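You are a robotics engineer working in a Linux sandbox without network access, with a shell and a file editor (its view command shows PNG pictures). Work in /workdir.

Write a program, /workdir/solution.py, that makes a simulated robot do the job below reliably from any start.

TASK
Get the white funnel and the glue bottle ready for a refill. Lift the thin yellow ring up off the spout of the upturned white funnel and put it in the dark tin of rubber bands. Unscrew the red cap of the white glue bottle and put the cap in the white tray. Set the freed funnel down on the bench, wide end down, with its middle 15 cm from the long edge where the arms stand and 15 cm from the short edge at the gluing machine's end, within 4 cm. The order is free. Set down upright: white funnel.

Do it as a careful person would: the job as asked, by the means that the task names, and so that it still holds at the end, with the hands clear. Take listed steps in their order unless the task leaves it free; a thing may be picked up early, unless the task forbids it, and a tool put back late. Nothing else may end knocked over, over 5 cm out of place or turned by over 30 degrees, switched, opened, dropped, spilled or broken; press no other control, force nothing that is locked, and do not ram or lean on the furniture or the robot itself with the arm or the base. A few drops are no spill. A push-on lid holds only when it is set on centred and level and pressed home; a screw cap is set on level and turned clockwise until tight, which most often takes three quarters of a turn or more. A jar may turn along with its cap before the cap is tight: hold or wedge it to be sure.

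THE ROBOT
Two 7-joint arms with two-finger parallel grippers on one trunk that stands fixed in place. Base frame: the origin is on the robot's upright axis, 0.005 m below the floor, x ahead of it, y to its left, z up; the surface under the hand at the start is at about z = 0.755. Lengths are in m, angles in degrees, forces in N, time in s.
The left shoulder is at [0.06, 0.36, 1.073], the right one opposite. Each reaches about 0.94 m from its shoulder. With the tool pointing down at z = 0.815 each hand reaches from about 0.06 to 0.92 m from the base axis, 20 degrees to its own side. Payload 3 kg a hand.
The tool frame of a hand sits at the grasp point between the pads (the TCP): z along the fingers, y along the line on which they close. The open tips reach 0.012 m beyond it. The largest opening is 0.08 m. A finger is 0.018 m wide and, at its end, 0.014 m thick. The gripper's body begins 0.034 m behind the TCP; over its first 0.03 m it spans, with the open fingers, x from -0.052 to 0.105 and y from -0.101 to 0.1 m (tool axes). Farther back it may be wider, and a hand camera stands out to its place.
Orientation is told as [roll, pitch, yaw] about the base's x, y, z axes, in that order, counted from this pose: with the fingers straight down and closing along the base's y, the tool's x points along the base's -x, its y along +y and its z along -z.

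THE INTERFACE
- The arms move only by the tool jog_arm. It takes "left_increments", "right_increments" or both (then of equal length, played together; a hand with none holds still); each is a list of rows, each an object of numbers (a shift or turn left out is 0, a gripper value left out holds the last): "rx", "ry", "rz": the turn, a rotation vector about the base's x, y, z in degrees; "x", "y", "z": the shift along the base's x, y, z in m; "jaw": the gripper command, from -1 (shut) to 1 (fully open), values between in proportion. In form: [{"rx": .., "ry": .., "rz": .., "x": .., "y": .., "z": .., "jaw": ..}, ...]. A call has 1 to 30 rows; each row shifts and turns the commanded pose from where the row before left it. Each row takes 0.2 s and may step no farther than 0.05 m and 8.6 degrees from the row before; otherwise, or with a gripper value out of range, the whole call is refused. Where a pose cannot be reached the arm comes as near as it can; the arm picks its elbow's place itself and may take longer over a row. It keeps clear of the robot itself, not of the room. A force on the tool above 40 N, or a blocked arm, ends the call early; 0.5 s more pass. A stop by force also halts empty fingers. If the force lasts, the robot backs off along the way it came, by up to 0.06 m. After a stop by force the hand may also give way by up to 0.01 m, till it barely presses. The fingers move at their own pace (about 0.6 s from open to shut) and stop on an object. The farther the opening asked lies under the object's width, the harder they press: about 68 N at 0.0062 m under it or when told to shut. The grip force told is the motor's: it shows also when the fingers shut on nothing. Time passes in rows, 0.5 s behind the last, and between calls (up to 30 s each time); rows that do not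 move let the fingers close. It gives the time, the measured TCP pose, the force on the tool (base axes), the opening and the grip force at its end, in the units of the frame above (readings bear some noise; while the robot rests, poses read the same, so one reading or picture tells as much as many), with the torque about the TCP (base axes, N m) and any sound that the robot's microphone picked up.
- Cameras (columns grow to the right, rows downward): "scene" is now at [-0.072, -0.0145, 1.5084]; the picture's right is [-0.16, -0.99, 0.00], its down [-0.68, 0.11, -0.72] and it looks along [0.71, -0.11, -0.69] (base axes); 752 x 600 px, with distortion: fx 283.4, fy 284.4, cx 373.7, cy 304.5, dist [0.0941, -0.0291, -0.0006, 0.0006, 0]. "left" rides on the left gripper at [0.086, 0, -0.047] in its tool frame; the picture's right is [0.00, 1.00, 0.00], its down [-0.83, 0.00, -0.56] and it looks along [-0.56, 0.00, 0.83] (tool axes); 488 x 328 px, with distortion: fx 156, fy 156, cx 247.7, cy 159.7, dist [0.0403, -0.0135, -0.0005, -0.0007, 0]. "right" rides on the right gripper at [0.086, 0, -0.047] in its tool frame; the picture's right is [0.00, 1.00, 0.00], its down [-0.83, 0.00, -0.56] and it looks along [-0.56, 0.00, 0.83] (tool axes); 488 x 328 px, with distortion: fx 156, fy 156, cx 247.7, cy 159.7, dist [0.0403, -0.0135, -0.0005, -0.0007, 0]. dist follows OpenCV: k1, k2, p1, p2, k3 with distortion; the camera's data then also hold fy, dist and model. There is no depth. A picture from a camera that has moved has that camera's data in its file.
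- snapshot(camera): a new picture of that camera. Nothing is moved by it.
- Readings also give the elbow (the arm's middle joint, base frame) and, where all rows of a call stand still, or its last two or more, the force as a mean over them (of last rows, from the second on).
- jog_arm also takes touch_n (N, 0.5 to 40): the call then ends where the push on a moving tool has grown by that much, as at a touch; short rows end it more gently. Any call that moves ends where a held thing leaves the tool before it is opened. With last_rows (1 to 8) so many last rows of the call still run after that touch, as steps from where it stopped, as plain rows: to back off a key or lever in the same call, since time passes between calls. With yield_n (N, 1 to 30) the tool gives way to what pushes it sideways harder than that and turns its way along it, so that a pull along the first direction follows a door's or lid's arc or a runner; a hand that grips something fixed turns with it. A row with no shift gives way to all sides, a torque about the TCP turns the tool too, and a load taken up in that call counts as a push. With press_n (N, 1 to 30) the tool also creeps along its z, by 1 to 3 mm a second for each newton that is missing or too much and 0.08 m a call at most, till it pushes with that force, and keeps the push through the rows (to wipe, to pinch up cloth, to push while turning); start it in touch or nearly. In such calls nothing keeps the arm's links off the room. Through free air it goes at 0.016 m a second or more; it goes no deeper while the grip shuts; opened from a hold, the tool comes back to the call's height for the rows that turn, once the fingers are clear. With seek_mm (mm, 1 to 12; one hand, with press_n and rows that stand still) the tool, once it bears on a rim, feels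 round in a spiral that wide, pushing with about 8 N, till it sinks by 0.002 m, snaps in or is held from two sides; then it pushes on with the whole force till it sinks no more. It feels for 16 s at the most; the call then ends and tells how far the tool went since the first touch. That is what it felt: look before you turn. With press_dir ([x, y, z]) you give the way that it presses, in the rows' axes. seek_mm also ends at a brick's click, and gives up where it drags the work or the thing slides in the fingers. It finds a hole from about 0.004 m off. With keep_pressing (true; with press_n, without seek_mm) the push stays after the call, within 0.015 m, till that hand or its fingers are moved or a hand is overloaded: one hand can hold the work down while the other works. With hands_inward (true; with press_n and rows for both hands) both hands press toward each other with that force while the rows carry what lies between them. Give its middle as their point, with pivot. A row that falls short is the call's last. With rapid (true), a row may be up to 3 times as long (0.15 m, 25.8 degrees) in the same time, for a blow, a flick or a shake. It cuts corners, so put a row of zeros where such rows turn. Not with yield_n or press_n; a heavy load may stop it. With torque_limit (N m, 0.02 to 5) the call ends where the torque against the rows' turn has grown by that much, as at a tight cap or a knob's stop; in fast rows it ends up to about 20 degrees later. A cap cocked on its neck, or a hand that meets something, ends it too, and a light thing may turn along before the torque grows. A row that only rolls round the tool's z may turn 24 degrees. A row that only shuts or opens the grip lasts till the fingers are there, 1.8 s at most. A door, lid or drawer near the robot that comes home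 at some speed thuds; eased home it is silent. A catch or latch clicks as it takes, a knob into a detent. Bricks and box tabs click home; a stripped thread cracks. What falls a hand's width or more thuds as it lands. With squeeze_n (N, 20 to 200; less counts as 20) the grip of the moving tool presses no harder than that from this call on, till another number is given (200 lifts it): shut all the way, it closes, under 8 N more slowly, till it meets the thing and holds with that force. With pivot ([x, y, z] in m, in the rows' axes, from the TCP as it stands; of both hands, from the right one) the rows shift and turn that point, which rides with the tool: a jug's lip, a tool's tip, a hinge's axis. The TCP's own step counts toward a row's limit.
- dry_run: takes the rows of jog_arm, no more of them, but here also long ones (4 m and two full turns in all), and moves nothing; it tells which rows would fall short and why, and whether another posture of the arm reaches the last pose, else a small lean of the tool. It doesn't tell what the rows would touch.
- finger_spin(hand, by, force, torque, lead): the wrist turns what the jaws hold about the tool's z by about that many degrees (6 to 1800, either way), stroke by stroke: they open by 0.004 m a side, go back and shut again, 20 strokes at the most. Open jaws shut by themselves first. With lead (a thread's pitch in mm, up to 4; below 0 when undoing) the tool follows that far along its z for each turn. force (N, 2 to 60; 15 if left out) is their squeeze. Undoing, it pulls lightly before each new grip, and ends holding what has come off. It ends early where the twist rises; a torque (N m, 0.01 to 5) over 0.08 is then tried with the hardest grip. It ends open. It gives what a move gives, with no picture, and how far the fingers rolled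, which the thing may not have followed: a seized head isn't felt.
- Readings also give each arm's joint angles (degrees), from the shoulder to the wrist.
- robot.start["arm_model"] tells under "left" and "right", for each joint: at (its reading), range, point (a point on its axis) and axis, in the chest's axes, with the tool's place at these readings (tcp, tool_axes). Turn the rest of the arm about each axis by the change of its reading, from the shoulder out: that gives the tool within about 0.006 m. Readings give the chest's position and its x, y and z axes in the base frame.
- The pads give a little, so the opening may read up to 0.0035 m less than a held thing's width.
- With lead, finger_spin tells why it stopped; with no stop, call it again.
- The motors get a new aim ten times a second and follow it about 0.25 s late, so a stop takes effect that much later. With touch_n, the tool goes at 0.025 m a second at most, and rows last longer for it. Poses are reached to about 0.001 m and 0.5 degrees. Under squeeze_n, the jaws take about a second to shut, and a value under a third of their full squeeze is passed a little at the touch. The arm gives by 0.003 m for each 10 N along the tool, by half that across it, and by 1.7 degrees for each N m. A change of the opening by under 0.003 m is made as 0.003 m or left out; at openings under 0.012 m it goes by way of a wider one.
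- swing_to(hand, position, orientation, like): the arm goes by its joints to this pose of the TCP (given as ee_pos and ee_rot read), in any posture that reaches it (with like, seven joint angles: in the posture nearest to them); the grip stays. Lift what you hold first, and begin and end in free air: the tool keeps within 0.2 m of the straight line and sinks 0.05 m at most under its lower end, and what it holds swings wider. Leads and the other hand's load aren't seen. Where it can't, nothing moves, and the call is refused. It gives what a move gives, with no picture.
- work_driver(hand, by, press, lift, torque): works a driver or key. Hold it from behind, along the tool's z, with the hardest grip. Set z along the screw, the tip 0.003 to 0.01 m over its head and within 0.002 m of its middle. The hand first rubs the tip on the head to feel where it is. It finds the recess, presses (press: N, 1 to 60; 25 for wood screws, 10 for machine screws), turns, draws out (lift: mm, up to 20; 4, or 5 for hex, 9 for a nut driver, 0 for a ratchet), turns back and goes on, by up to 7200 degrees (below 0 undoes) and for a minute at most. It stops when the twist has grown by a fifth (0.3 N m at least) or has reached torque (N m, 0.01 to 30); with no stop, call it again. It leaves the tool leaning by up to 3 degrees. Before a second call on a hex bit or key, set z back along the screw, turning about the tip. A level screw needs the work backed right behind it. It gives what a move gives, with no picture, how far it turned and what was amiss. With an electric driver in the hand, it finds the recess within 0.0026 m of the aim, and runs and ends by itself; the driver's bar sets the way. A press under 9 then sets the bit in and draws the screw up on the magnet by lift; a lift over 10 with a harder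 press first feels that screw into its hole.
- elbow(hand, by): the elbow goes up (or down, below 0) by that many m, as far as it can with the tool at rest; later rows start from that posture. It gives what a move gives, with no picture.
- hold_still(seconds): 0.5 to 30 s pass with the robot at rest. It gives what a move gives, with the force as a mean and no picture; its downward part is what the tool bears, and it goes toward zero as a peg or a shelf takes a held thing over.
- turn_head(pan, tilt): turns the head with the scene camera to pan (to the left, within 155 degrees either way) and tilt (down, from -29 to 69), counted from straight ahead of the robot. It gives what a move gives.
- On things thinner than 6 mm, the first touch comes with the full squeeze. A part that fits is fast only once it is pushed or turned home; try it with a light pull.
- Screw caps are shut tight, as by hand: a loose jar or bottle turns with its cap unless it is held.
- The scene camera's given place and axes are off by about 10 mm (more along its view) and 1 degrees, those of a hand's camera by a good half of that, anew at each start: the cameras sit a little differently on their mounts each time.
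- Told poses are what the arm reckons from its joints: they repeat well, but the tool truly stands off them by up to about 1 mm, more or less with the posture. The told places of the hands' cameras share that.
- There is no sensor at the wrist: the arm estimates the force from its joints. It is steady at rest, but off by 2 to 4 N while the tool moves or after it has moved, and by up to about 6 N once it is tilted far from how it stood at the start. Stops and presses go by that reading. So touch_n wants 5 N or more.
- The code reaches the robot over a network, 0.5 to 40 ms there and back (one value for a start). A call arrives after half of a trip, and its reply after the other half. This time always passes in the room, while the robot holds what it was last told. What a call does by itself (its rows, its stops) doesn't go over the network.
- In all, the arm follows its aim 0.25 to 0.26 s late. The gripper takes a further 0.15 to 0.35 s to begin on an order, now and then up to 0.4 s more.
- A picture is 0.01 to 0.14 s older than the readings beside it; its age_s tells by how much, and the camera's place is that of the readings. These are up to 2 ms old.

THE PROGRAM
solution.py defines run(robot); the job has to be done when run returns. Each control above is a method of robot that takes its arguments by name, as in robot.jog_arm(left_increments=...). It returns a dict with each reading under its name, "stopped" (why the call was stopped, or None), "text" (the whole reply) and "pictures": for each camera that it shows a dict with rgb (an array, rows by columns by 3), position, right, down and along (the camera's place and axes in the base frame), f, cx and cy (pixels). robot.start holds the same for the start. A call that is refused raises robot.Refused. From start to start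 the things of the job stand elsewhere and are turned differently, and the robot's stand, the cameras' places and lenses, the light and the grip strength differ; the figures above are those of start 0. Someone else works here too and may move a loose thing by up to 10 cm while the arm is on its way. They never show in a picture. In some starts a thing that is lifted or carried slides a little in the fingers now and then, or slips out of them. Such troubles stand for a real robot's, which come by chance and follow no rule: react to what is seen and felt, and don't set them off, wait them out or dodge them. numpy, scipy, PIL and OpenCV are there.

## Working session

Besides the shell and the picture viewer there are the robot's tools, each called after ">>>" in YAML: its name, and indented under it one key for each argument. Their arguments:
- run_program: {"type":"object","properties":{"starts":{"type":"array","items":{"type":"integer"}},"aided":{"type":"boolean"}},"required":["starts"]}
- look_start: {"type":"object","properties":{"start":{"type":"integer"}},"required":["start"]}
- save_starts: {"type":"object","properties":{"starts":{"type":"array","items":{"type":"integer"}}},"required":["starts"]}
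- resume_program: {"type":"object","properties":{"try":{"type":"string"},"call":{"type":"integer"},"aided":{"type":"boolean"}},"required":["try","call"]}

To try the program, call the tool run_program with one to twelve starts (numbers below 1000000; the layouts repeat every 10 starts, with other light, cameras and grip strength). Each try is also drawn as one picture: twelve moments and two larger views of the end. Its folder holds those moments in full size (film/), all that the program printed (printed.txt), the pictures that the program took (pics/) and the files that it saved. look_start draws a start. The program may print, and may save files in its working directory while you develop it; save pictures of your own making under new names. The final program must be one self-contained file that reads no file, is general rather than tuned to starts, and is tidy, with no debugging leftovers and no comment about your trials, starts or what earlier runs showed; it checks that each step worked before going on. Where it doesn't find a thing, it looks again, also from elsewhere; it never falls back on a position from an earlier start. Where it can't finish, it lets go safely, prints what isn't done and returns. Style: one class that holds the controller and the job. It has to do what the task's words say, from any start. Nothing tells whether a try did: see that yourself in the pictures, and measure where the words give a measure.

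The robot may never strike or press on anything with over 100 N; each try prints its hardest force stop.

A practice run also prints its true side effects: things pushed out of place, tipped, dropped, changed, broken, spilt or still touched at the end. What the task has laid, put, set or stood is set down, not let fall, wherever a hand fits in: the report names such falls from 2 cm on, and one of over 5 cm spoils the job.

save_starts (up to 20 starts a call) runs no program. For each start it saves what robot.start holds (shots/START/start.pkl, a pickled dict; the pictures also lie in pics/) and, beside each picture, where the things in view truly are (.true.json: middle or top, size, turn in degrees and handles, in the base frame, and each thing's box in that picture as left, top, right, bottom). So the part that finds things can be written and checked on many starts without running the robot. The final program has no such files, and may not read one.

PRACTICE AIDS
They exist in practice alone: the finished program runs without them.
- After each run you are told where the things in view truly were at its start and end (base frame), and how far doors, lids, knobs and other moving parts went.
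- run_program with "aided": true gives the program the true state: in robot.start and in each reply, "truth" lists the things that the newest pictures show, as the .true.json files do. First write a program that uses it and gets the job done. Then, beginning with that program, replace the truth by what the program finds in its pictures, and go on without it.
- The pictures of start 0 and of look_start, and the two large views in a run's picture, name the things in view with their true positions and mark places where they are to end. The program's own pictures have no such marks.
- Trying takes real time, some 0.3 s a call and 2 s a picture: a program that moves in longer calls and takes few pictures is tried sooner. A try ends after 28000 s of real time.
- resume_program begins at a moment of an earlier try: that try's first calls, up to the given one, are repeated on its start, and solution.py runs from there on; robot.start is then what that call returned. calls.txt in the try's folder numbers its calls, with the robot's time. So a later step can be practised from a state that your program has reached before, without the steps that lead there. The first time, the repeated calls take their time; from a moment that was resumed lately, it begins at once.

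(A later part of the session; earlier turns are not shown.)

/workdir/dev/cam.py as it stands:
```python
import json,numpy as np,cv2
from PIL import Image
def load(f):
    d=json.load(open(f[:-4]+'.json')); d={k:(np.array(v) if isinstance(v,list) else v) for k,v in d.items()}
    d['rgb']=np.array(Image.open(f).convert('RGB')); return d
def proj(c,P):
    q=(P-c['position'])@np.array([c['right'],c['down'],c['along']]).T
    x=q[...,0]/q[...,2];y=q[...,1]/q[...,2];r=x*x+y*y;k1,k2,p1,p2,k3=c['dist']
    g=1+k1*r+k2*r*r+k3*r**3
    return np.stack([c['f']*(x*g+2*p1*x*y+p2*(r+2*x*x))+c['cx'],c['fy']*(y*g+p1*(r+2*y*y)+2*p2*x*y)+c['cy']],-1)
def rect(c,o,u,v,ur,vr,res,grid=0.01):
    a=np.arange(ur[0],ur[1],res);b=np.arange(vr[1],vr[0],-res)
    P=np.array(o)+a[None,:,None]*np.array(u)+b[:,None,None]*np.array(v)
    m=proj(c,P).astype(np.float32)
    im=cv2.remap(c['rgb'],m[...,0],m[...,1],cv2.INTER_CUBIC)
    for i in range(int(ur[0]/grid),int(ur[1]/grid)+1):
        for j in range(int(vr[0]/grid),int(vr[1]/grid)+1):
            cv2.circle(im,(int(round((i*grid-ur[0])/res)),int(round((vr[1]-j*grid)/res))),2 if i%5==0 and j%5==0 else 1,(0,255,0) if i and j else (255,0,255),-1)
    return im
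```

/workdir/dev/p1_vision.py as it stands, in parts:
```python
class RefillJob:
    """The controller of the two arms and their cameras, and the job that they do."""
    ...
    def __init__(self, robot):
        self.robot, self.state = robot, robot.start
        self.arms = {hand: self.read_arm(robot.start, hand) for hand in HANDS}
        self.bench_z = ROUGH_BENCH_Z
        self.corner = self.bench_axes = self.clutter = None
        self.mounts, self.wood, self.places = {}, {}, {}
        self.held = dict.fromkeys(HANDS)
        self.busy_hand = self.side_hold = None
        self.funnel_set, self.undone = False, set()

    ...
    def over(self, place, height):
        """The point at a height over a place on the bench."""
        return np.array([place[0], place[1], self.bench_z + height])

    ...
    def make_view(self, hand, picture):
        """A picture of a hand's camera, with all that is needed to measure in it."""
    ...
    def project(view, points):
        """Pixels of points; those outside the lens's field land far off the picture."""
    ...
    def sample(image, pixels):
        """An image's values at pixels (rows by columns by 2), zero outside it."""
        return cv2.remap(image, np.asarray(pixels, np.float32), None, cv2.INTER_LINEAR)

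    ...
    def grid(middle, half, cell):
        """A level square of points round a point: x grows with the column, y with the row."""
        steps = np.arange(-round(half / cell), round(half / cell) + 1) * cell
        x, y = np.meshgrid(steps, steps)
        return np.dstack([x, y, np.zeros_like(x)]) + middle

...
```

>>> run_program:
  starts: [11,12,13,14,25,45,16,17,18,19]
  aided: true

```text
start 11: the program ran to its end; ended at 625 s after 354 calls; force stops 0; side effects: none; picture: runs/009_start11/film.png
truly, at the start (base frame, m): yellow pull ring middle [0.561, -0.052, 0.823], turned -173.0 degrees; rubber band tin middle [0.822, -0.007, 0.769], turned 98.0 degrees; glue bottle middle [0.406, -0.22, 0.834], turned -68.0 degrees; white work tray middle [0.699, -0.184, 0.765], turned 83.0 degrees; white funnel middle [0.551, -0.054, 0.812], turned -173.0 degrees; bench back strip top [0.47, -0.464, 0.75], turned 83.0 degrees; red bottle cap middle [0.406, -0.22, 0.913], turned -68.0 degrees; rubber stamp middle [0.642, -0.494, 0.79], turned 83.0 degrees; batch card middle [0.664, -0.366, 0.758], turned 92.0 degrees; glued block of batch cards middle [0.66, -0.37, 0.755], turned 85.0 degrees; tally sheet middle [0.8, -0.369, 0.764], its own corners [[0.877, -0.449, 0.763], [0.901, -0.323, 0.764], [0.724, -0.289, 0.764], [0.7, -0.415, 0.763]], 100% lying open; glue pot lid middle [0.85, -0.225, 0.833], turned 83.0 degrees; large shoe heel middle [0.698, -0.579, 0.762], turned -6.0 degrees; tangle of rubber bands middle [0.78, 0.073, 0.769], turned 98.0 degrees; tally book middle [0.816, -0.372, 0.757], turned 79.0 degrees
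truly, at the end (base frame, m): yellow pull ring middle [0.829, -0.047, 0.786], turned -79.0 degrees; rubber band tin middle [0.822, -0.007, 0.769], turned 98.0 degrees; glue bottle middle [0.405, -0.222, 0.834], turned -63.0 degrees; white work tray middle [0.7, -0.184, 0.765], turned 83.0 degrees; white funnel middle [0.548, 0.082, 0.812], turned -173.0 degrees; bench back strip top [0.47, -0.464, 0.75], turned 83.0 degrees; rubber stamp middle [0.642, -0.494, 0.79], turned 83.0 degrees; glued block of batch cards middle [0.66, -0.37, 0.755], turned 85.0 degrees; batch card middle [0.664, -0.366, 0.758], turned 92.0 degrees; small shoe heel middle [0.623, -0.639, 0.759], turned -71.0 degrees; large shoe heel middle [0.698, -0.579, 0.762], turned -6.0 degrees; large shoe heel middle [0.603, -0.691, 0.757], turned 86.0 degrees
truly, parts that move: power knob turns from 0 (shut) to 90 (open) degrees: 0 at the start, 0 to 0 on the way, 0 at the end
Setback: the ring was not found
Setback: the ring was not found
Setback: the ring was not found
Setback: the ring was not found
Setback: the ring was not found
Setback: the ring was not found
Not done: the ring is not in the tin

start 12: the program ran to its end; ended at 709 s after 439 calls; force stops 0; side effects: none; picture: runs/009_start12/film.png
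truly, at the start (base frame, m): yellow pull ring middle [0.418, 0.149, 0.826], turned 126.0 degrees; rubber band tin middle [0.773, 0.201, 0.772], turned 110.0 degrees; glue bottle middle [0.605, -0.317, 0.837], turned 118.0 degrees; white work tray middle [0.532, -0.126, 0.768], turned 162.0 degrees; white funnel middle [0.412, 0.158, 0.815], turned 126.0 degrees; bench back strip top [0.522, -0.318, 0.753], turned 95.0 degrees; red bottle cap middle [0.605, -0.317, 0.916], turned 118.0 degrees; batch card middle [0.693, -0.183, 0.762], turned 104.0 degrees; tangle of rubber bands middle [0.716, 0.271, 0.772], turned 110.0 degrees; glued block of batch cards middle [0.689, -0.188, 0.758], turned 97.0 degrees; rubber stamp middle [0.697, -0.313, 0.793], turned 95.0 degrees; tangle of rubber bands middle [0.745, 0.19, 0.772], turned 110.0 degrees; tangle of rubber bands middle [0.773, 0.291, 0.772], turned 110.0 degrees; tangle of rubber bands middle [0.801, 0.211, 0.772], turned 110.0 degrees; tangle of rubber bands middle [0.774, 0.111, 0.772], turned 110.0 degrees; glue pot lid middle [0.845, -0.007, 0.836], turned 95.0 degrees
truly, at the end (base frame, m): yellow pull ring middle [0.495, 0.233, 0.826], turned 126.0 degrees; rubber band tin middle [0.773, 0.201, 0.772], turned 110.0 degrees; glue bottle middle [0.605, -0.317, 0.837], turned 118.0 degrees; white work tray middle [0.532, -0.126, 0.768], turned 162.0 degrees; white funnel middle [0.489, 0.241, 0.815], turned 126.0 degrees; bench back strip top [0.522, -0.318, 0.753], turned 95.0 degrees; red bottle cap middle [0.605, -0.317, 0.916], turned 118.0 degrees; large shoe heel middle [0.699, -0.514, 0.76], turned 98.0 degrees; small shoe heel middle [0.708, -0.459, 0.762], turned -60.0 degrees; rubber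 stamp middle [0.697, -0.313, 0.793], turned 95.0 degrees; medium shoe heel middle [0.72, -0.574, 0.763], turned 116.0 degrees
Setback: the ring was not found
Setback: the ring was not found
Setback: the ring was not found
Setback: the ring was not found
Setback: the ring was not found
Setback: the ring was not found
Setback: the ring was not found
Setback: the bottle is no longer where it was seen
Setback: the bottle is no longer where it was seen
Setback: the bottle is no longer where it was seen
Setback: the bottle is no longer where it was seen
Setback: the bottle is no longer where it was seen
Setback: the bottle is no longer where it was seen
Not done: the cap is not in the tray; the ring is not in the tin

start 13: the program ran to its end; ended at 398 s after 224 calls; force stops 0; side effects: none; picture: runs/009_start13/film.png
truly, at the start (base frame, m): yellow pull ring middle [0.523, 0.05, 0.814], turned 28.0 degrees; rubber band tin middle [0.792, 0.158, 0.76], turned 110.0 degrees; glue bottle middle [0.476, -0.104, 0.825], turned 87.0 degrees; white work tray middle [0.708, -0.04, 0.756], turned 95.0 degrees; white funnel middle [0.531, 0.055, 0.803], turned 28.0 degrees; bench back strip top [0.541, -0.361, 0.741], turned 95.0 degrees; red bottle cap middle [0.476, -0.104, 0.904], turned 87.0 degrees; tangle of rubber bands middle [0.735, 0.228, 0.76], turned 110.0 degrees; tangle of rubber bands middle [0.792, 0.249, 0.76], turned 110.0 degrees; rubber stamp middle [0.716, -0.355, 0.781], turned 95.0 degrees; tangle of rubber bands middle [0.764, 0.147, 0.76], turned 110.0 degrees; batch card middle [0.711, -0.225, 0.75], turned 104.0 degrees; glued block of batch cards middle [0.708, -0.231, 0.746], turned 97.0 degrees; tangle of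 rubber bands middle [0.82, 0.169, 0.76], turned 110.0 degrees
truly, at the end (base frame, m): yellow pull ring middle [0.512, 0.186, 0.814], turned 28.0 degrees; rubber band tin middle [0.792, 0.158, 0.76], turned 110.0 degrees; glue bottle middle [0.477, -0.104, 0.825], turned 87.0 degrees; white work tray middle [0.709, -0.041, 0.756], turned 95.0 degrees; white funnel middle [0.521, 0.191, 0.803], turned 28.0 degrees; bench back strip top [0.541, -0.361, 0.741], turned 95.0 degrees; rubber stamp middle [0.716, -0.355, 0.781], turned 95.0 degrees; small shoe heel middle [0.727, -0.501, 0.75], turned -60.0 degrees; large shoe heel middle [0.717, -0.557, 0.749], turned 98.0 degrees
Setback: the ring is not under the hand
Setback: the ring is not under the hand
Setback: the ring is not under the hand
Setback: the ring is not under the hand
Setback: the ring is not under the hand
Setback: the ring is not under the hand
Not done: the ring is not in the tin

start 14: the program ran to its end; ended at 551 s after 315 calls; force stops 0; side effects: none; picture: runs/009_start14/film.png
truly, at the start (base frame, m): yellow pull ring middle [0.47, 0.109, 0.829], turned -84.0 degrees; rubber band tin middle [0.83, 0.109, 0.775], turned 102.0 degrees; glue bottle middle [0.564, -0.208, 0.84], turned 173.0 degrees; white work tray middle [0.72, -0.076, 0.771], turned 87.0 degrees; white funnel middle [0.471, 0.099, 0.818], turned -84.0 degrees; bench back strip top [0.51, -0.372, 0.756], turned 87.0 degrees; red bottle cap middle [0.564, -0.208, 0.919], turned 173.0 degrees; batch card middle [0.698, -0.261, 0.765], turned 96.0 degrees; glued block of batch cards middle [0.694, -0.265, 0.761], turned 89.0 degrees; rubber stamp middle [0.685, -0.39, 0.796], turned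 87.0 degrees; tangle of rubber bands middle [0.783, 0.186, 0.775], turned 102.0 degrees
truly, at the end (base frame, m): yellow pull ring middle [0.558, 0.177, 0.829], turned -84.0 degrees; rubber band tin middle [0.83, 0.109, 0.775], turned 102.0 degrees; glue bottle middle [0.564, -0.208, 0.84], turned 174.0 degrees; white work tray middle [0.72, -0.077, 0.771], turned 87.0 degrees; white funnel middle [0.559, 0.167, 0.818], turned -84.0 degrees; bench back strip top [0.51, -0.372, 0.756], turned 87.0 degrees; rubber stamp middle [0.685, -0.39, 0.796], turned 87.0 degrees; small shoe heel middle [0.676, -0.536, 0.765], turned -67.0 degrees; large shoe heel middle [0.659, -0.59, 0.763], turned 90.0 degrees; medium shoe heel middle [0.673, -0.652, 0.767], turned 108.0 degrees
Setback: the ring is not under the hand
Setback: the ring is not under the hand
Setback: the ring was not found
Setback: the ring was not found
Setback: the ring was not found
Setback: the ring was not found
Setback: the ring was not found
Not done: the ring is not in the tin

start 25: the program ran to its end; ended at 99 s after 77 calls; force stops 0; side effects: none; picture: runs/009_start25/film.png
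truly, at the start (base frame, m): yellow pull ring middle [0.585, -0.047, 0.816], turned 103.0 degrees; rubber band tin middle [0.808, 0.147, 0.762], turned 108.0 degrees; glue bottle middle [0.441, -0.353, 0.827], turned -168.0 degrees; white work tray middle [0.717, -0.048, 0.758], turned 93.0 degrees; white funnel middle [0.583, -0.038, 0.805], turned 103.0 degrees; bench back strip top [0.537, -0.362, 0.743], turned 93.0 degrees; red bottle cap middle [0.441, -0.353, 0.906], turned -168.0 degrees; tangle of rubber bands middle [0.753, 0.219, 0.762], turned 108.0 degrees; tangle of rubber bands middle [0.78, 0.137, 0.762], turned 108.0 degrees; batch card middle [0.713, -0.233, 0.752], turned 102.0 degrees; rubber stamp middle [0.712, -0.363, 0.783], turned 93.0 degrees; glued block of batch cards middle [0.709, -0.238, 0.748], turned 95.0 degrees; tangle of rubber bands middle [0.811, 0.237, 0.762], turned 108.0 degrees; tangle of rubber bands middle [0.805, 0.057, 0.762], turned 108.0 degrees; tangle of rubber bands middle [0.836, 0.157, 0.762], turned 108.0 degrees; tangle of rubber bands middle [0.862, 0.076, 0.762], turned 108.0 degrees
truly, at the end (base frame, m): yellow pull ring middle [0.585, -0.047, 0.816], turned 103.0 degrees; rubber band tin middle [0.808, 0.147, 0.762], turned 108.0 degrees; glue bottle middle [0.441, -0.353, 0.827], turned -168.0 degrees; white work tray middle [0.717, -0.048, 0.758], turned 93.0 degrees; white funnel middle [0.583, -0.038, 0.805], turned 103.0 degrees; bench back strip top [0.537, -0.362, 0.743], turned 93.0 degrees; red bottle cap middle [0.441, -0.353, 0.906], turned -168.0 degrees; rubber stamp middle [0.712, -0.363, 0.783], turned 93.0 degrees; small shoe heel middle [0.718, -0.509, 0.752], turned -62.0 degrees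; large shoe heel middle [0.707, -0.565, 0.751], turned 96.0 degrees
Stopped: the bench or a thing on it was not found
Not done: the cap is not in the tray; the funnel is not in its place; the ring is not in the tin

start 45: the program ran to its end; ended at 377 s after 197 calls; force stops 0; side effects: none; picture: runs/009_start45/film.png
truly, at the start (base frame, m): yellow pull ring middle [0.607, 0.035, 0.82], turned 148.0 degrees; rubber band tin middle [0.626, 0.33, 0.766], turned 153.0 degrees; glue bottle middle [0.72, -0.284, 0.831], turned -123.0 degrees; white work tray middle [0.7, 0.127, 0.762], turned 138.0 degrees; white funnel middle [0.598, 0.04, 0.81], turned 148.0 degrees; bench back strip top [0.795, -0.222, 0.747], turned 138.0 degrees; red bottle cap middle [0.72, -0.284, 0.911], turned -123.0 degrees; tangle of rubber bands middle [0.537, 0.342, 0.767], turned 153.0 degrees; tangle of rubber bands middle [0.613, 0.302, 0.767], turned 153.0 degrees; tangle of rubber bands middle [0.564, 0.395, 0.767], turned 153.0 degrees; tangle of rubber bands middle [0.64, 0.356, 0.767], turned 153.0 degrees; tangle of rubber bands middle [0.688, 0.264, 0.767], turned 153.0 degrees; tangle of rubber bands middle [0.715, 0.317, 0.767], turned 153.0 degrees; glue pot lid middle [0.821, 0.226, 0.831], turned 138.0 degrees
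truly, at the end (base frame, m): yellow pull ring middle [0.397, 0.162, 0.821], turned 148.0 degrees; rubber band tin middle [0.626, 0.33, 0.766], turned 153.0 degrees; glue bottle middle [0.721, -0.283, 0.831], turned -123.0 degrees; white work tray middle [0.7, 0.127, 0.762], turned 138.0 degrees; white funnel middle [0.389, 0.168, 0.81], turned 148.0 degrees; bench back strip top [0.795, -0.222, 0.747], turned 138.0 degrees; tangle of rubber bands middle [0.564, 0.395, 0.767], turned 153.0 degrees; black gap knob middle [0.676, 0.727, 0.948], turned to -0.0 degrees (shut 0.0, open 360.0); tangle of rubber bands middle [0.537, 0.342, 0.767], turned 153.0 degrees; roller head middle [0.729, 0.627, 0.885], turned to -0.0 degrees (shut 0.0, open 9.0); tangle of rubber bands middle [0.64, 0.356, 0.767], turned 153.0 degrees; tangle of rubber bands middle [0.613, 0.302, 0.767], turned 153.0 degrees; leather strip middle [0.694, 0.418, 0.749], turned 164.0 degrees
truly, parts that move: power knob turns from 0 (shut) to 90 (open) degrees: 0 at the start, 0 to 0 on the way, 0 at the end; black gap knob turns from 0 (shut) to 360 (open) degrees: -0 at the start, -0 to -0 on the way, -0 at the end; roller head turns from 0 (shut) to 9 (open) degrees: -0 at the start, -0 to -0 on the way, -0 at the end
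Setback: the ring is not under the hand
Setback: the ring is not under the hand
Setback: the ring is not under the hand
Setback: the ring is not under the hand
Setback: the ring is not under the hand
Setback: the ring is not under the hand
Not done: the ring is not in the tin

start 16: the program ran to its end; ended at 278 s after 185 calls; force stops 0; side effects: none; picture: runs/009_start16/film.png
truly, at the start (base frame, m): yellow pull ring middle [0.458, 0.202, 0.817], turned 89.0 degrees; rubber band tin middle [0.811, 0.097, 0.762], turned 103.0 degrees; glue bottle middle [0.533, -0.039, 0.827], turned -7.0 degrees; white work tray middle [0.703, -0.089, 0.758], turned 88.0 degrees; white funnel middle [0.458, 0.212, 0.806], turned 89.0 degrees; bench back strip top [0.498, -0.388, 0.743], turned 88.0 degrees; red bottle cap middle [0.533, -0.039, 0.907], turned -7.0 degrees; glue pot lid middle [0.857, -0.118, 0.827], turned 88.0 degrees; batch card middle [0.684, -0.274, 0.752], turned 97.0 degrees; glued block of batch cards middle [0.68, -0.279, 0.748], turned 90.0 degrees; tangle of rubber bands middle [0.8, 0.008, 0.763], turned 103.0 degrees; yellow glue pot middle [0.857, -0.118, 0.786], turned 88.0 degrees; tally sheet middle [0.82, -0.266, 0.757], its own corners [[0.902, -0.339, 0.757], [0.916, -0.211, 0.758], [0.737, -0.193, 0.758], [0.723, -0.32, 0.757]], 100% lying open; tangle of rubber bands middle [0.782, 0.089, 0.763], turned 103.0 degrees; rubber stamp middle [0.673, -0.404, 0.784], turned 88.0 degrees
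truly, at the end (base frame, m): yellow pull ring middle [0.822, 0.051, 0.78], turned -170.0 degrees; rubber band tin middle [0.811, 0.097, 0.762], turned 103.0 degrees; glue bottle middle [0.534, -0.039, 0.827], turned -7.0 degrees; white work tray middle [0.704, -0.09, 0.758], turned 88.0 degrees; white funnel middle [0.538, 0.173, 0.806], turned 86.0 degrees; bench back strip top [0.498, -0.388, 0.743], turned 88.0 degrees; rubber stamp middle [0.673, -0.404, 0.784], turned 88.0 degrees; small shoe heel middle [0.666, -0.55, 0.753], turned -67.0 degrees; large shoe heel middle [0.65, -0.604, 0.751], turned 91.0 degrees; large shoe heel middle [0.735, -0.483, 0.756], turned -1.0 degrees; medium shoe heel middle [0.664, -0.666, 0.754], turned 109.0 degrees
truly, parts that move: power knob turns from 0 (shut) to 90 (open) degrees: 0 at the start, 0 to 0 on the way, 0 at the end
Setback: no way to take the ring
Setback: no way to take the ring
Setback: no way to take the ring
Setback: no way to take the ring
Setback: no way to take the ring
Not done: the ring is not in the tin

start 17: the program ran to its end; ended at 97 s after 77 calls; force stops 0; side effects: none; picture: runs/009_start17/film.png
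truly, at the start (base frame, m): yellow pull ring middle [0.397, -0.031, 0.814], turned 4.0 degrees; rubber band tin middle [0.753, 0.192, 0.759], turned 111.0 degrees; glue bottle middle [0.427, -0.307, 0.824], turned 127.0 degrees; white work tray middle [0.673, -0.008, 0.755], turned 96.0 degrees; white funnel middle [0.407, -0.03, 0.803], turned 4.0 degrees; bench back strip top [0.512, -0.332, 0.74], turned 96.0 degrees; red bottle cap middle [0.427, -0.307, 0.904], turned 127.0 degrees; rubber stamp middle [0.687, -0.323, 0.781], turned 96.0 degrees; tangle of rubber bands middle [0.695, 0.261, 0.76], turned 111.0 degrees; tangle of rubber bands middle [0.726, 0.18, 0.76], turned 111.0 degrees; small shoe heel middle [0.701, -0.469, 0.75], turned -58.0 degrees; large shoe heel middle [0.76, -0.394, 0.753], turned 7.0 degrees; large shoe heel middle [0.693, -0.525, 0.748], turned 99.0 degrees; tangle of rubber bands middle [0.756, 0.102, 0.76], turned 111.0 degrees; glued block of batch cards middle [0.677, -0.199, 0.745], turned 98.0 degrees; batch card middle [0.68, -0.193, 0.749], turned 105.0 degrees
truly, at the end (base frame, m): yellow pull ring middle [0.397, -0.031, 0.814], turned 4.0 degrees; rubber band tin middle [0.753, 0.192, 0.759], turned 111.0 degrees; glue bottle middle [0.427, -0.307, 0.824], turned 127.0 degrees; white work tray middle [0.673, -0.008, 0.755], turned 96.0 degrees; white funnel middle [0.407, -0.03, 0.803], turned 4.0 degrees; bench back strip top [0.512, -0.332, 0.74], turned 96.0 degrees; red bottle cap middle [0.427, -0.307, 0.904], turned 127.0 degrees; large shoe heel middle [0.693, -0.525, 0.748], turned 99.0 degrees; small shoe heel middle [0.701, -0.469, 0.75], turned -58.0 degrees; rubber stamp middle [0.687, -0.323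, 0.781], turned 96.0 degrees
Stopped: the bench or a thing on it was not found
Not done: the cap is not in the tray; the funnel is not in its place; the ring is not in the tin

start 18: the program ran to its end; ended at 534 s after 294 calls; force stops 0; side effects: none; picture: runs/009_start18/film.png
truly, at the start (base frame, m): yellow pull ring middle [0.498, -0.126, 0.828], turned -155.0 degrees; rubber band tin middle [0.812, 0.015, 0.774], turned 99.0 degrees; glue bottle middle [0.457, -0.315, 0.839], turned 125.0 degrees; white work tray middle [0.691, -0.163, 0.77], turned 84.0 degrees; white funnel middle [0.489, -0.13, 0.817], turned -155.0 degrees; bench back strip top [0.464, -0.445, 0.755], turned 84.0 degrees; red bottle cap middle [0.457, -0.315, 0.918], turned 125.0 degrees; rubber stamp middle [0.637, -0.474, 0.795], turned 84.0 degrees; batch card middle [0.658, -0.345, 0.764], turned 93.0 degrees; glued block of batch cards middle [0.653, -0.35, 0.76], turned 86.0 degrees; tangle of rubber bands middle [0.77, 0.095, 0.774], turned 99.0 degrees; large shoe heel middle [0.693, -0.558, 0.767], turned -6.0 degrees; tangle of rubber bands middle [0.782, 0.01, 0.774], turned 99.0 degrees; tally sheet middle [0.794, -0.347, 0.769], its own corners [[0.871, -0.426, 0.768], [0.893, -0.3, 0.769], [0.716, -0.268, 0.769], [0.694, -0.394, 0.768]], 100% lying open; small shoe heel middle [0.619, -0.619, 0.764], turned -71.0 degrees; tally book middle [0.809, -0.35, 0.763], turned 80.0 degrees
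truly, at the end (base frame, m): yellow pull ring middle [0.543, 0.101, 0.828], turned -155.0 degrees; rubber band tin middle [0.812, 0.015, 0.774], turned 99.0 degrees; glue bottle middle [0.458, -0.315, 0.839], turned 125.0 degrees; white work tray middle [0.692, -0.161, 0.77], turned 84.0 degrees; white funnel middle [0.534, 0.097, 0.817], turned -155.0 degrees; bench back strip top [0.464, -0.445, 0.755], turned 84.0 degrees; rubber stamp middle [0.637, -0.474, 0.795], turned 84.0 degrees; small shoe heel middle [0.619, -0.619, 0.764], turned -71.0 degrees; glued block of batch cards middle [0.653, -0.35, 0.76], turned 86.0 degrees; batch card middle [0.658, -0.345, 0.764], turned 93.0 degrees; large shoe heel middle [0.599, -0.671, 0.762], turned 87.0 degrees; large shoe heel middle [0.693, -0.558, 0.767], turned -6.0 degrees
truly, parts that move: roller head turns from 0 (shut) to 9 (open) degrees: -0 at the start, -0 to -0 on the way, -0 at the end
Setback: the ring is not under the hand
Setback: the ring is not under the hand
Setback: the ring was not found
Setback: no way to take the ring
Setback: the ring was not found
Setback: the ring was not found
Setback: the ring was not found
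Not done: the ring is not in the tin

start 19: the program ran to its end; ended at 304 s after 194 calls; force stops 0; side effects: none; picture: runs/009_start19/film.png
truly, at the start (base frame, m): yellow pull ring middle [0.471, 0.021, 0.823], turned -17.0 degrees; rubber band tin middle [0.835, 0.152, 0.769], turned 111.0 degrees; glue bottle middle [0.622, -0.362, 0.834], turned 177.0 degrees; white work tray middle [0.754, -0.048, 0.765], turned 96.0 degrees; white funnel middle [0.481, 0.018, 0.812], turned -17.0 degrees; bench back strip top [0.592, -0.372, 0.75], turned 96.0 degrees; red bottle cap middle [0.622, -0.362, 0.913], turned 177.0 degrees; tangle of rubber bands middle [0.776, 0.221, 0.769], turned 111.0 degrees; tangle of rubber bands middle [0.807, 0.14, 0.769], turned 111.0 degrees; tangle of rubber bands middle [0.832, 0.242, 0.769], turned 111.0 degrees; tangle of rubber bands middle [0.863, 0.163, 0.769], turned 111.0 degrees; tangle of rubber bands middle [0.837, 0.062, 0.769], turned 111.0 degrees; rubber stamp middle [0.768, -0.363, 0.79], turned 96.0 degrees; batch card middle [0.761, -0.233, 0.759], turned 105.0 degrees; tangle of rubber bands middle [0.893, 0.083, 0.769], turned 111.0 degrees; glued block of batch cards middle [0.757, -0.239, 0.755], turned 98.0 degrees
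truly, at the end (base frame, m): yellow pull ring middle [0.849, 0.114, 0.787], turned -68.0 degrees; rubber band tin middle [0.834, 0.152, 0.769], turned 111.0 degrees; glue bottle middle [0.622, -0.362, 0.834], turned 178.0 degrees; white work tray middle [0.754, -0.048, 0.765], turned 96.0 degrees; white funnel middle [0.565, 0.176, 0.812], turned -17.0 degrees; bench back strip top [0.592, -0.372, 0.75], turned 96.0 degrees
Setback: the ring was not found
Setback: no way to take the ring
Done.
```

```bash
cd /workdir/runs; for s in 25 17; do echo == $s; grep -v '^ #' 009_start$s/log.txt | head -14; done; for s in 11 12 13 14 45 16 18 19; do echo == $s; grep 'match.* ring' 009_start$s/log.txt | awk '{print $2,$4,$6,$7,$12,$13}' | head -12 | tr '\n' ';'; echo; done; ls 009_start13/pics | head -20
```

```text
== 25
   match v9 funnel 0.79 h 0.003 ok [0.585, -0.045] 0.0 err [-0.2, 2.7]
   fit v9 funnel 0.47 [0.5848, -0.0453, 0.755] err [-0.5, 2.4]
   match v9 funnel 0.77 h 0.003 ok [0.582, -0.048] 0.0 err [-3.2, -0.3]
   fit v9 funnel 0.40 [0.5848, -0.0461, 0.755] err [-0.4, 1.7]
   match v9 bottle 0.92 h 0.165 ok [0.444, -0.345] 0.0 err [3.0, 8.0]
   fit v9 bottle 0.45 [0.4437, -0.3452, 0.755] err [2.7, 7.8]
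   match v9 bottle 0.49 h 0.165 NO [0.768, -0.189] 0.0 err [327.0, 164.0]
   match v9 tray 0.80 h 0.026 ok [0.711, -0.048] 93.0 err [-6.0, 0.0]
   match v9 tin 0.89 h 0.030 ok [0.801, 0.144] 108.0 err [-7.0, -3.0]
   match v19 funnel 0.79 h 0.003 ok [0.582, -0.045] 0.0 err [-3.2, 2.7]
   fit v19 funnel 0.60 [0.5843, -0.046, 0.755] err [-0.9, 1.8]
   match v19 funnel 0.78 h 0.003 ok [0.582, -0.045] 0.0 err [-3.2, 2.7]
   fit v19 funnel 0.53 [0.5846, -0.0454, 0.755] err [-0.6, 2.4]
   match v19 bottle 0.95 h 0.165 ok [0.441, -0.351] 0.0 err [-0.0, 2.0]
== 17
   match v9 funnel 0.74 h 0.003 ok [0.402, -0.03] 0.0 err [5.0, 0.7]
   fit v9 funnel 0.43 [0.3988, -0.0305, 0.755] err [1.8, 0.2]
   match v9 funnel 0.73 h 0.003 ok [0.402, -0.03] 0.0 err [5.0, 0.7]
   fit v9 funnel 0.39 [0.3984, -0.0307, 0.755] err [1.4, -0.0]
   match v9 bottle 0.91 h 0.165 ok [0.432, -0.3] 0.0 err [5.0, 7.0]
   fit v9 bottle 0.49 [0.4309, -0.3021, 0.755] err [3.9, 4.9]
   match v9 bottle 0.51 h 0.165 ok [0.429, -0.282] 0.0 err [2.0, 25.0]
   fit v9 bottle 0.00 [0.429, -0.282, 0.755] err [2.0, 25.0]
   match v9 tray 0.76 h 0.026 ok [0.669, -0.006] 96.0 err [-4.0, 2.0]
   match v9 tin 0.87 h 0.030 ok [0.75, 0.189] 111.0 err [-3.0, -3.0]
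   match v19 funnel 0.78 h 0.003 ok [0.402, -0.03] 0.0 err [5.0, 0.7]
   fit v19 funnel 0.49 [0.3988, -0.0302, 0.755] err [1.7, 0.5]
   match v19 funnel 0.76 h 0.003 ok [0.402, -0.03] 0.0 err [5.0, 0.7]
   fit v19 funnel 0.42 [0.398, -0.0286, 0.755] err [1.0, 2.1]
== 11
v10 0.18 0.073 ok [-0.1, -1.3];v11 0.19 0.073 ok [0.1, -1.0];v12 0.27 0.073 ok [0.2, -0.8];v15 0.19 0.004 ok [-4.6, 0.2];v15 0.24 0.032 ok [-1.0, 0.0];v31 0.02 0.073 NO [-273.2, 133.4];v31 0.13 0.004 NO [25.0, -159.0];v31 0.13 0.032 NO [0.0, -1.0];v32 0.01 0.073 NO [-275.4, 134.2];v32 0.12 0.004 NO [69.0, -42.0];v32 0.13 0.032 NO [1.0, 0.0];v33 0.16 0.004 NO [7.0, -170.0];
== 12
v10 0.12 0.073 NO [2.2, 1.2];v10 0.09 0.004 NO [-2.7, -5.7];v10 0.12 0.032 NO [251.0, 118.0];v11 0.13 0.073 NO [1.7, 1.8];v11 0.12 0.004 NO [-71.7, 220.3];v11 0.07 0.032 NO [255.0, 66.0];v12 0.13 0.073 NO [0.9, -0.8];v12 0.09 0.004 NO [-9.7, -8.7];v12 0.11 0.032 NO [256.0, 109.0];v22 0.12 0.073 NO [1.1, 0.5];v22 0.16 0.004 NO [413.0, -152.0];v22 0.07 0.032 NO [425.0, -44.0];
== 13
v20 0.16 0.073 NO [-0.4, -0.5];v20 0.10 0.004 NO [-2.6, 4.8];v20 0.11 0.032 NO [182.0, 106.0];v21 0.15 0.073 NO [-0.3, -0.6];v21 0.10 0.004 NO [-3.6, 9.8];v21 0.07 0.032 NO [216.0, 22.0];v22 0.18 0.073 ok [-0.3, -0.2];v23 0.16 0.073 NO [0.1, -0.6];v23 0.09 0.004 NO [1.7, -0.2];v23 0.12 0.032 NO [333.0, 89.0];v24 0.17 0.073 NO [0.1, -0.6];v24 0.09 0.004 NO [-6.3, 13.8];
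== 14
v10 0.16 0.073 NO [1.4, 1.0];v10 0.11 0.004 NO [-4.3, -0.6];v10 0.15 0.032 NO [289.0, -11.0];v11 0.16 0.073 NO [-0.1, 1.8];v11 0.24 0.004 ok [-43.3, 224.4];v11 0.17 0.032 NO [269.0, 72.0];v12 0.06 0.073 NO [3.5, 4.0];v12 0.05 0.004 NO [-49.3, 225.4];v12 0.06 0.032 NO [319.0, 136.0];v13 0.06 0.073 NO [3.5, 4.1];v13 0.05 0.004 NO [-50.3, 225.4];v13 0.06 0.032 NO [314.0, 136.0];
== 45
v10 0.16 0.073 NO [-0.2, -1.0];v10 0.10 0.004 NO [-5.9, -12.0];v10 0.11 0.032 NO [83.0, 321.0];v11 0.15 0.073 NO [-1.4, -1.0];v11 0.10 0.004 NO [-2.9, -5.0];v11 0.25 0.032 ok [-122.0, 414.0];v12 0.17 0.073 NO [-0.5, -0.7];v12 0.19 0.004 ok [200.1, 203.0];v12 0.07 0.032 NO [-3.0, 213.0];v13 0.08 0.004 NO [210.1, 206.0];v13 0.08 0.032 NO [-78.0, 389.0];v14 0.08 0.004 NO [212.1, 206.0];
== 16
v20 0.24 0.073 ok [0.3, -0.4];v21 0.22 0.073 ok [0.1, -0.3];v22 0.31 0.073 ok [0.4, -0.2];v25 0.24 0.004 ok [0.3, 5.6];v25 0.28 0.032 ok [0.0, 2.0];v41 0.19 0.004 ok [42.0, -155.0];v41 0.16 0.032 NO [2.0, 0.0];v42 0.20 0.004 ok [44.0, -154.0];v42 0.20 0.032 ok [2.0, 1.0];v43 0.19 0.004 ok [44.0, -155.0];v43 0.19 0.032 ok [1.0, 1.0];v44 0.19 0.004 ok [44.0, -154.0];
== 18
v10 0.14 0.073 NO [-0.9, -1.1];v10 0.10 0.004 NO [5.7, -6.6];v10 0.17 0.032 NO [229.0, 202.0];v11 0.17 0.073 ok [0.2, -1.3];v12 0.15 0.073 NO [0.6, -1.2];v12 0.09 0.004 NO [1.2, 0.7];v12 0.11 0.032 NO [374.0, 110.0];v13 0.16 0.073 NO [0.5, -1.1];v13 0.09 0.004 NO [1.2, 0.7];v13 0.11 0.032 NO [374.0, 110.0];v14 0.15 0.073 NO [-0.9, -1.0];v14 0.11 0.004 NO [5.2, -6.3];
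== 19
v10 0.21 0.073 ok [-0.3, 0.7];v11 0.19 0.073 ok [0.3, 0.6];v12 0.31 0.073 ok [0.5, 0.6];v15 0.22 0.004 ok [-3.2, -1.4];v15 0.28 0.032 ok [0.0, -0.0];v31 0.14 0.004 NO [59.0, -156.0];v31 0.16 0.032 NO [1.0, -1.0];v32 -0.58 0.073 NO [-290.4, 69.1];v32 0.17 0.004 NO [63.0, -153.0];v32 0.15 0.032 NO [0.0, -0.0];v33 0.02 0.073 NO [-299.0, 61.7];v33 0.15 0.004 NO [10.0, -14.0];
000_left.json
000_left.png
000_right.json
000_right.png
000_scene.json
000_scene.png
003_left.json
003_left.png
005_right.json
005_right.png
009_left.json
009_left.png
011_right.json
011_right.png
015_left.json
015_left.png
017_right.json
017_right.png
020_left.json
020_left.png
```

```bash
cd /workdir/dev; cat off.py | head -40; cat > ld.py <<'EOF'
import pickle,json,glob,os,sys,importlib.util,numpy as np,cv2
from types import SimpleNamespace
from PIL import Image
def module():
    src=''.join(open(f).read() for f in sorted(glob.glob('/workdir/dev/p[0-9]_*.py')))
    import types; m=types.ModuleType('sol'); exec(compile(src,'sol','exec'),m.__dict__); return m
S=module()
def load(d):
    st=pickle.load(open(d+'/state.pkl','rb'))
    j=S.RefillJob.__new__(S.RefillJob)
    for k in('mounts','wood','corner','bench_axes','bench_z','places','clutter','arms'): setattr(j,k,st[k])
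    j.held=dict.fromkeys(S.HANDS)
    def view(i):
        r=st['views'][i]; f='%s/pics/%03d_%s'%(d,r['n'],r['hand'])
        p=json.load(open(f+'.json')); p['rgb']=np.array(Image.open(f+'.png').convert('RGB'))
        j.pose=lambda h:r['tool']; j.gap=lambda h:r['gap']
        v=j.make_view(r['hand'],p); v.T=r['T']; v.file=f+'.png'; return v
    return j,st,view
def tile(ims,cols,out='/workdir/dev/m.png'):
    h=max(i.shape[0] for i in ims); w=max(i.shape[1] for i in ims)
    rows=(len(ims)+cols-1)//cols; M=np.zeros((rows*h,cols*w,3),np.uint8)
    for k,i in enumerate(ims):
        if i.ndim==2: i=np.dstack([i]*3)
        M[k//cols*h:k//cols*h+i.shape[0],k%cols*w:k%cols*w+i.shape[1]]=i
    Image.fromarray(M).save(out)
def label(im,t):
    im=np.ascontiguousarray(im); cv2.putText(im,t,(2,11),0,.38,(0,0,255),1); return im
EOF
cat > t7.py <<'EOF'
from ld import *
ims=[]
for s,vs in ((11,(10,15,31,32)),(12,(10,11)),(13,(20,21)),(14,(10,12)),(45,(10,12)),(16,(22,25,41,42)),(18,(10,11)),(19,(15,31,32))):
    j,st,view=load('../runs/009_start%d'%s)
    for i in vs:
        v=view(i); c=np.array(v.T['ring']['centre'])
        P=j.grid(c,0.06,0.0007); im=j.sample(v.rgb,j.project(v,P))
        ims.append(label(im,'%d v%d d%.2f el%.0f'%(s,i,np.linalg.norm(v.at-c),np.degrees(np.arcsin((v.at-c)[2]/np.linalg.norm(v.at-c))))))
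for s,i,e,h in ((16,41,(42,-155),.004),(14,11,(-43,224),.004),(45,11,(-122,414),.032),(45,12,(200,203),.004),(18,10,(229,202),.032),(12,22,(413,-152),.004),(14,11,(269,72),.032)):
    j,st,view=load('../runs/009_start%d'%s); v=view(i); c=j.over(np.array(v.T['ring']['centre'][:2])+np.array(e)/1e3,h)
    P=j.grid(c,0.06,0.0007); ims.append(label(j.sample(v.rgb,j.project(v,P)),'FALSE %d v%d'%(s,i)))
tile(ims,7)
EOF
python3 t7.py
```

```text
import warnings,sys,glob,pickle,time,os
from cam import load,Image
D=os.path.dirname(os.path.abspath(__file__))
exec(compile(''.join(open(f).read() for f in sorted(glob.glob(D+'/p[0-2]_*.py'))),'parts','exec'))
class Off(RefillJob):
    def __init__(s): s.mounts={}; s.bench_z=ROUGH_BENCH_Z; s.wood={}; s.corner=None; s.places={}
    def pose(s,h): return np.array(s.st[h+'_ee_pos']),Rotation.from_euler('xyz',s.st[h+'_ee_rot'],degrees=True).as_matrix()@FINGERS_DOWN
    def gap(s,h): return s.st[h+'_finger_gap']
def survey(d):
    T,sts=pickle.load(open(d+'/truth.pkl','rb')); j=Off(); V=[]
    for f,st in zip([f for f in sorted(glob.glob(d+'/pics/*.png')) if '/000_' not in f],sts):
        j.st=st; V.append(j.make_view(f[:-4].split('_')[-1],load(f)))
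    return j,V,T
def calibrated(d):
    j,V,T=survey(d)
    if os.path.exists(d+'/mounts.pkl'):
        j.mounts=pickle.load(open(d+'/mounts.pkl','rb'))
        for v in V: j.mount_view(v)
    else:
        j.calibrate(V)
    return j,V,T
def bench_truth(T):
    B=T['bench back strip']; a=np.radians(B['yaw']); u=np.array([np.cos(a),np.sin(a),0]); n=np.array([u[1],-u[0],0])
    return np.array(B['top'])+.7*u-.135*n,u,n
def extra(j,V,f,gap=0.08):
    h=f[:-4].split('_')[-1]; ref=[v for v in V if v.hand==h][0]; p=load(f)
    A=np.array([p[a] for a in('right','down','along')]); R=A.T@ref.told_axes@ref.tool[1]; t=p['position']+A.T@ref.told_axes@(ref.tool[0]-ref.told_at)
    j.st={h+'_ee_pos':t,h+'_ee_rot':Rotation.from_matrix(R@FINGERS_DOWN).as_euler('xyz',degrees=True),h+'_finger_gap':gap}
    return j.make_view(h,p)
warnings.simplefilter('ignore')Traceback (most recent call last):
  File "/workdir/dev/t7.py", line 6, in <module>
    v=view(i); c=np.array(v.T['ring']['centre'])
  File "/workdir/dev/ld.py", line 15, in view
    p=json.load(open(f+'.json')); p['rgb']=np.array(Image.open(f+'.png').convert('RGB'))
                ~~~~^^^^^^^^^^^
FileNotFoundError: [Errno 2] No such file or directory: '../runs/009_start11/pics/029_right.json'
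```

View /workdir/dev/m.png

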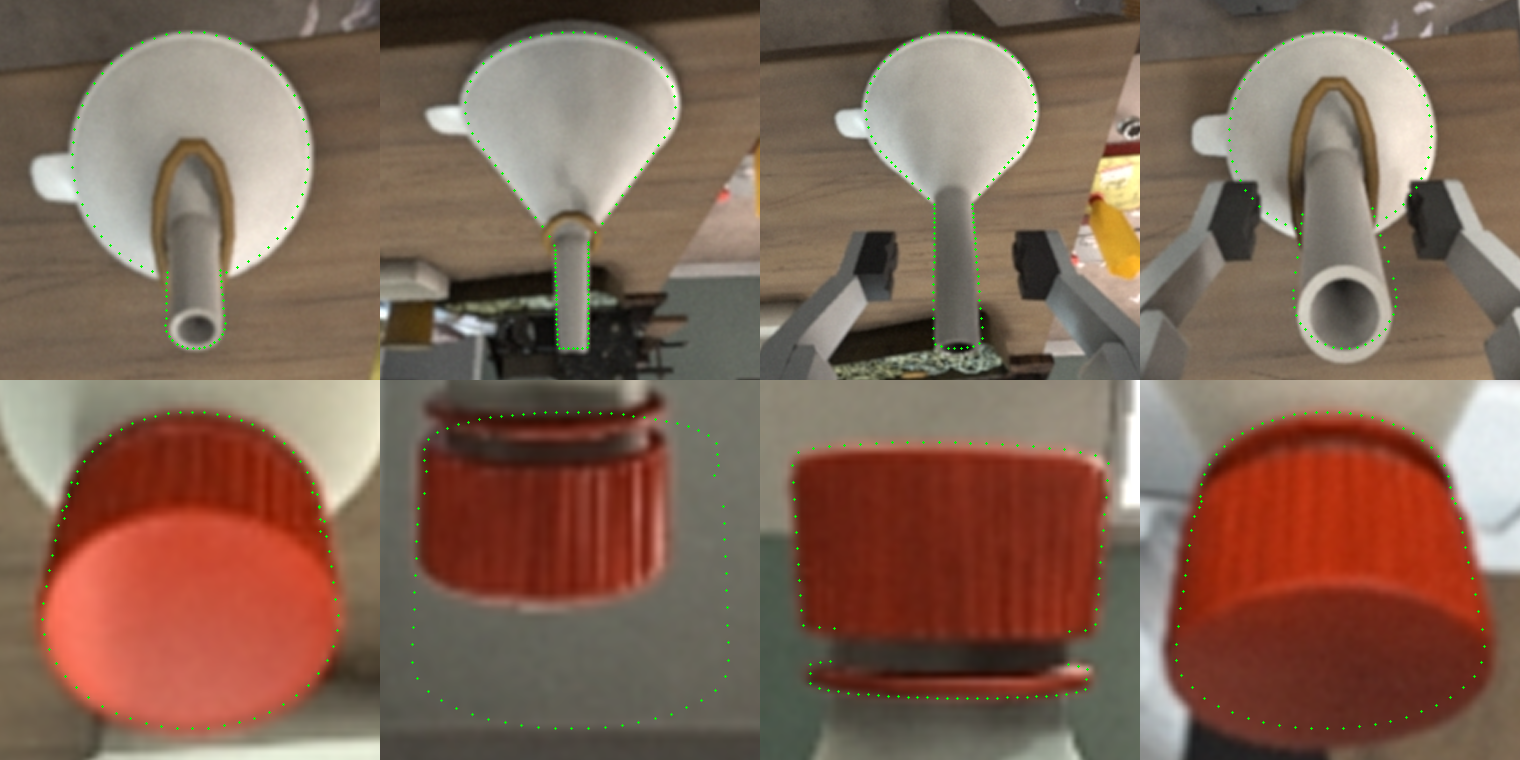

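```bash
cd /workdir/dev; ls ../runs/009_start11/pics | grep png | tr '\n' ' ' | cut -c1-700; python3 - <<'EOF'
import pickle
st=pickle.load(open('/workdir/runs/009_start11/state.pkl','rb')); print([ (v['n'],v['hand'][0]) for v in st['views']][:30],len(st['views']))
EOF
ls ../runs/009_start11/pics | grep -c png; ls ../runs/009_start11
```

```text
000_left.png 000_right.png 000_scene.png 003_left.png 005_right.png 009_left.png 011_right.png 015_left.png 017_right.png 020_left.png 023_right.png 026_left.png 028_right.png 033_right.png 038_right.png 042_right.png 046_right.png 055_right.png 064_right.png 070_right.png 074_right.png 078_right.png 083_right.png 096_right.png 101_right.png 107_right.png 110_right.png 114_right.png 117_right.png 120_right.png 129_left.png 132_left.png 144_left.png 159_right.png 162_right.png 166_right.png 169_right.png 174_left.png 176_right.png 179_left.png 181_right.png 185_left.png 187_right.png 190_left.png 192_right.png 195_left.png 197_right.png 202_right.png 205_right.png 209_right.png 213_left.png 2
[(3, 'l'), (5, 'r'), (8, 'l'), (10, 'r'), (13, 'l'), (15, 'r'), (18, 'l'), (20, 'r'), (23, 'l'), (25, 'r'), (29, 'r'), (33, 'r'), (36, 'r'), (40, 'r'), (47, 'r'), (54, 'r'), (58, 'r'), (62, 'r'), (65, 'r'), (69, 'r'), (80, 'r'), (84, 'r'), (89, 'r'), (92, 'r'), (95, 'r'), (98, 'r'), (101, 'r'), (108, 'l'), (111, 'l'), (121, 'l')] 110
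113
calls.txt
film
film.png
log.txt
pics
printed.txt
solution.py
state.pkl
```

```bash
cd /workdir/dev; head -12 ../runs/009_start11/calls.txt | cut -c1-120; python3 - <<'EOF'
s=open('ld.py').read()
s=s.replace("f='%s/pics/%03d_%s'%(d,r['n'],r['hand'])","f=files[i][:-4]").replace("    def view(i):","    files=sorted((f for f in glob.glob(d+'/pics/*.png') if '/000_' not in f),key=lambda f:int(os.path.basename(f).split('_')[0]))\n    def view(i):")
open('ld.py','w').write(s)
EOF
python3 t7.py
```

```text
1 1.8 s jog_arm
2 2.8 s hold_still
3 2.8 s snapshot
4 3.9 s hold_still
5 3.9 s snapshot
6 6.1 s jog_arm
7 7.1 s hold_still
8 7.2 s snapshot
9 8.2 s hold_still
10 8.3 s snapshot
11 11.0 s jog_arm
12 12.0 s hold_still
```

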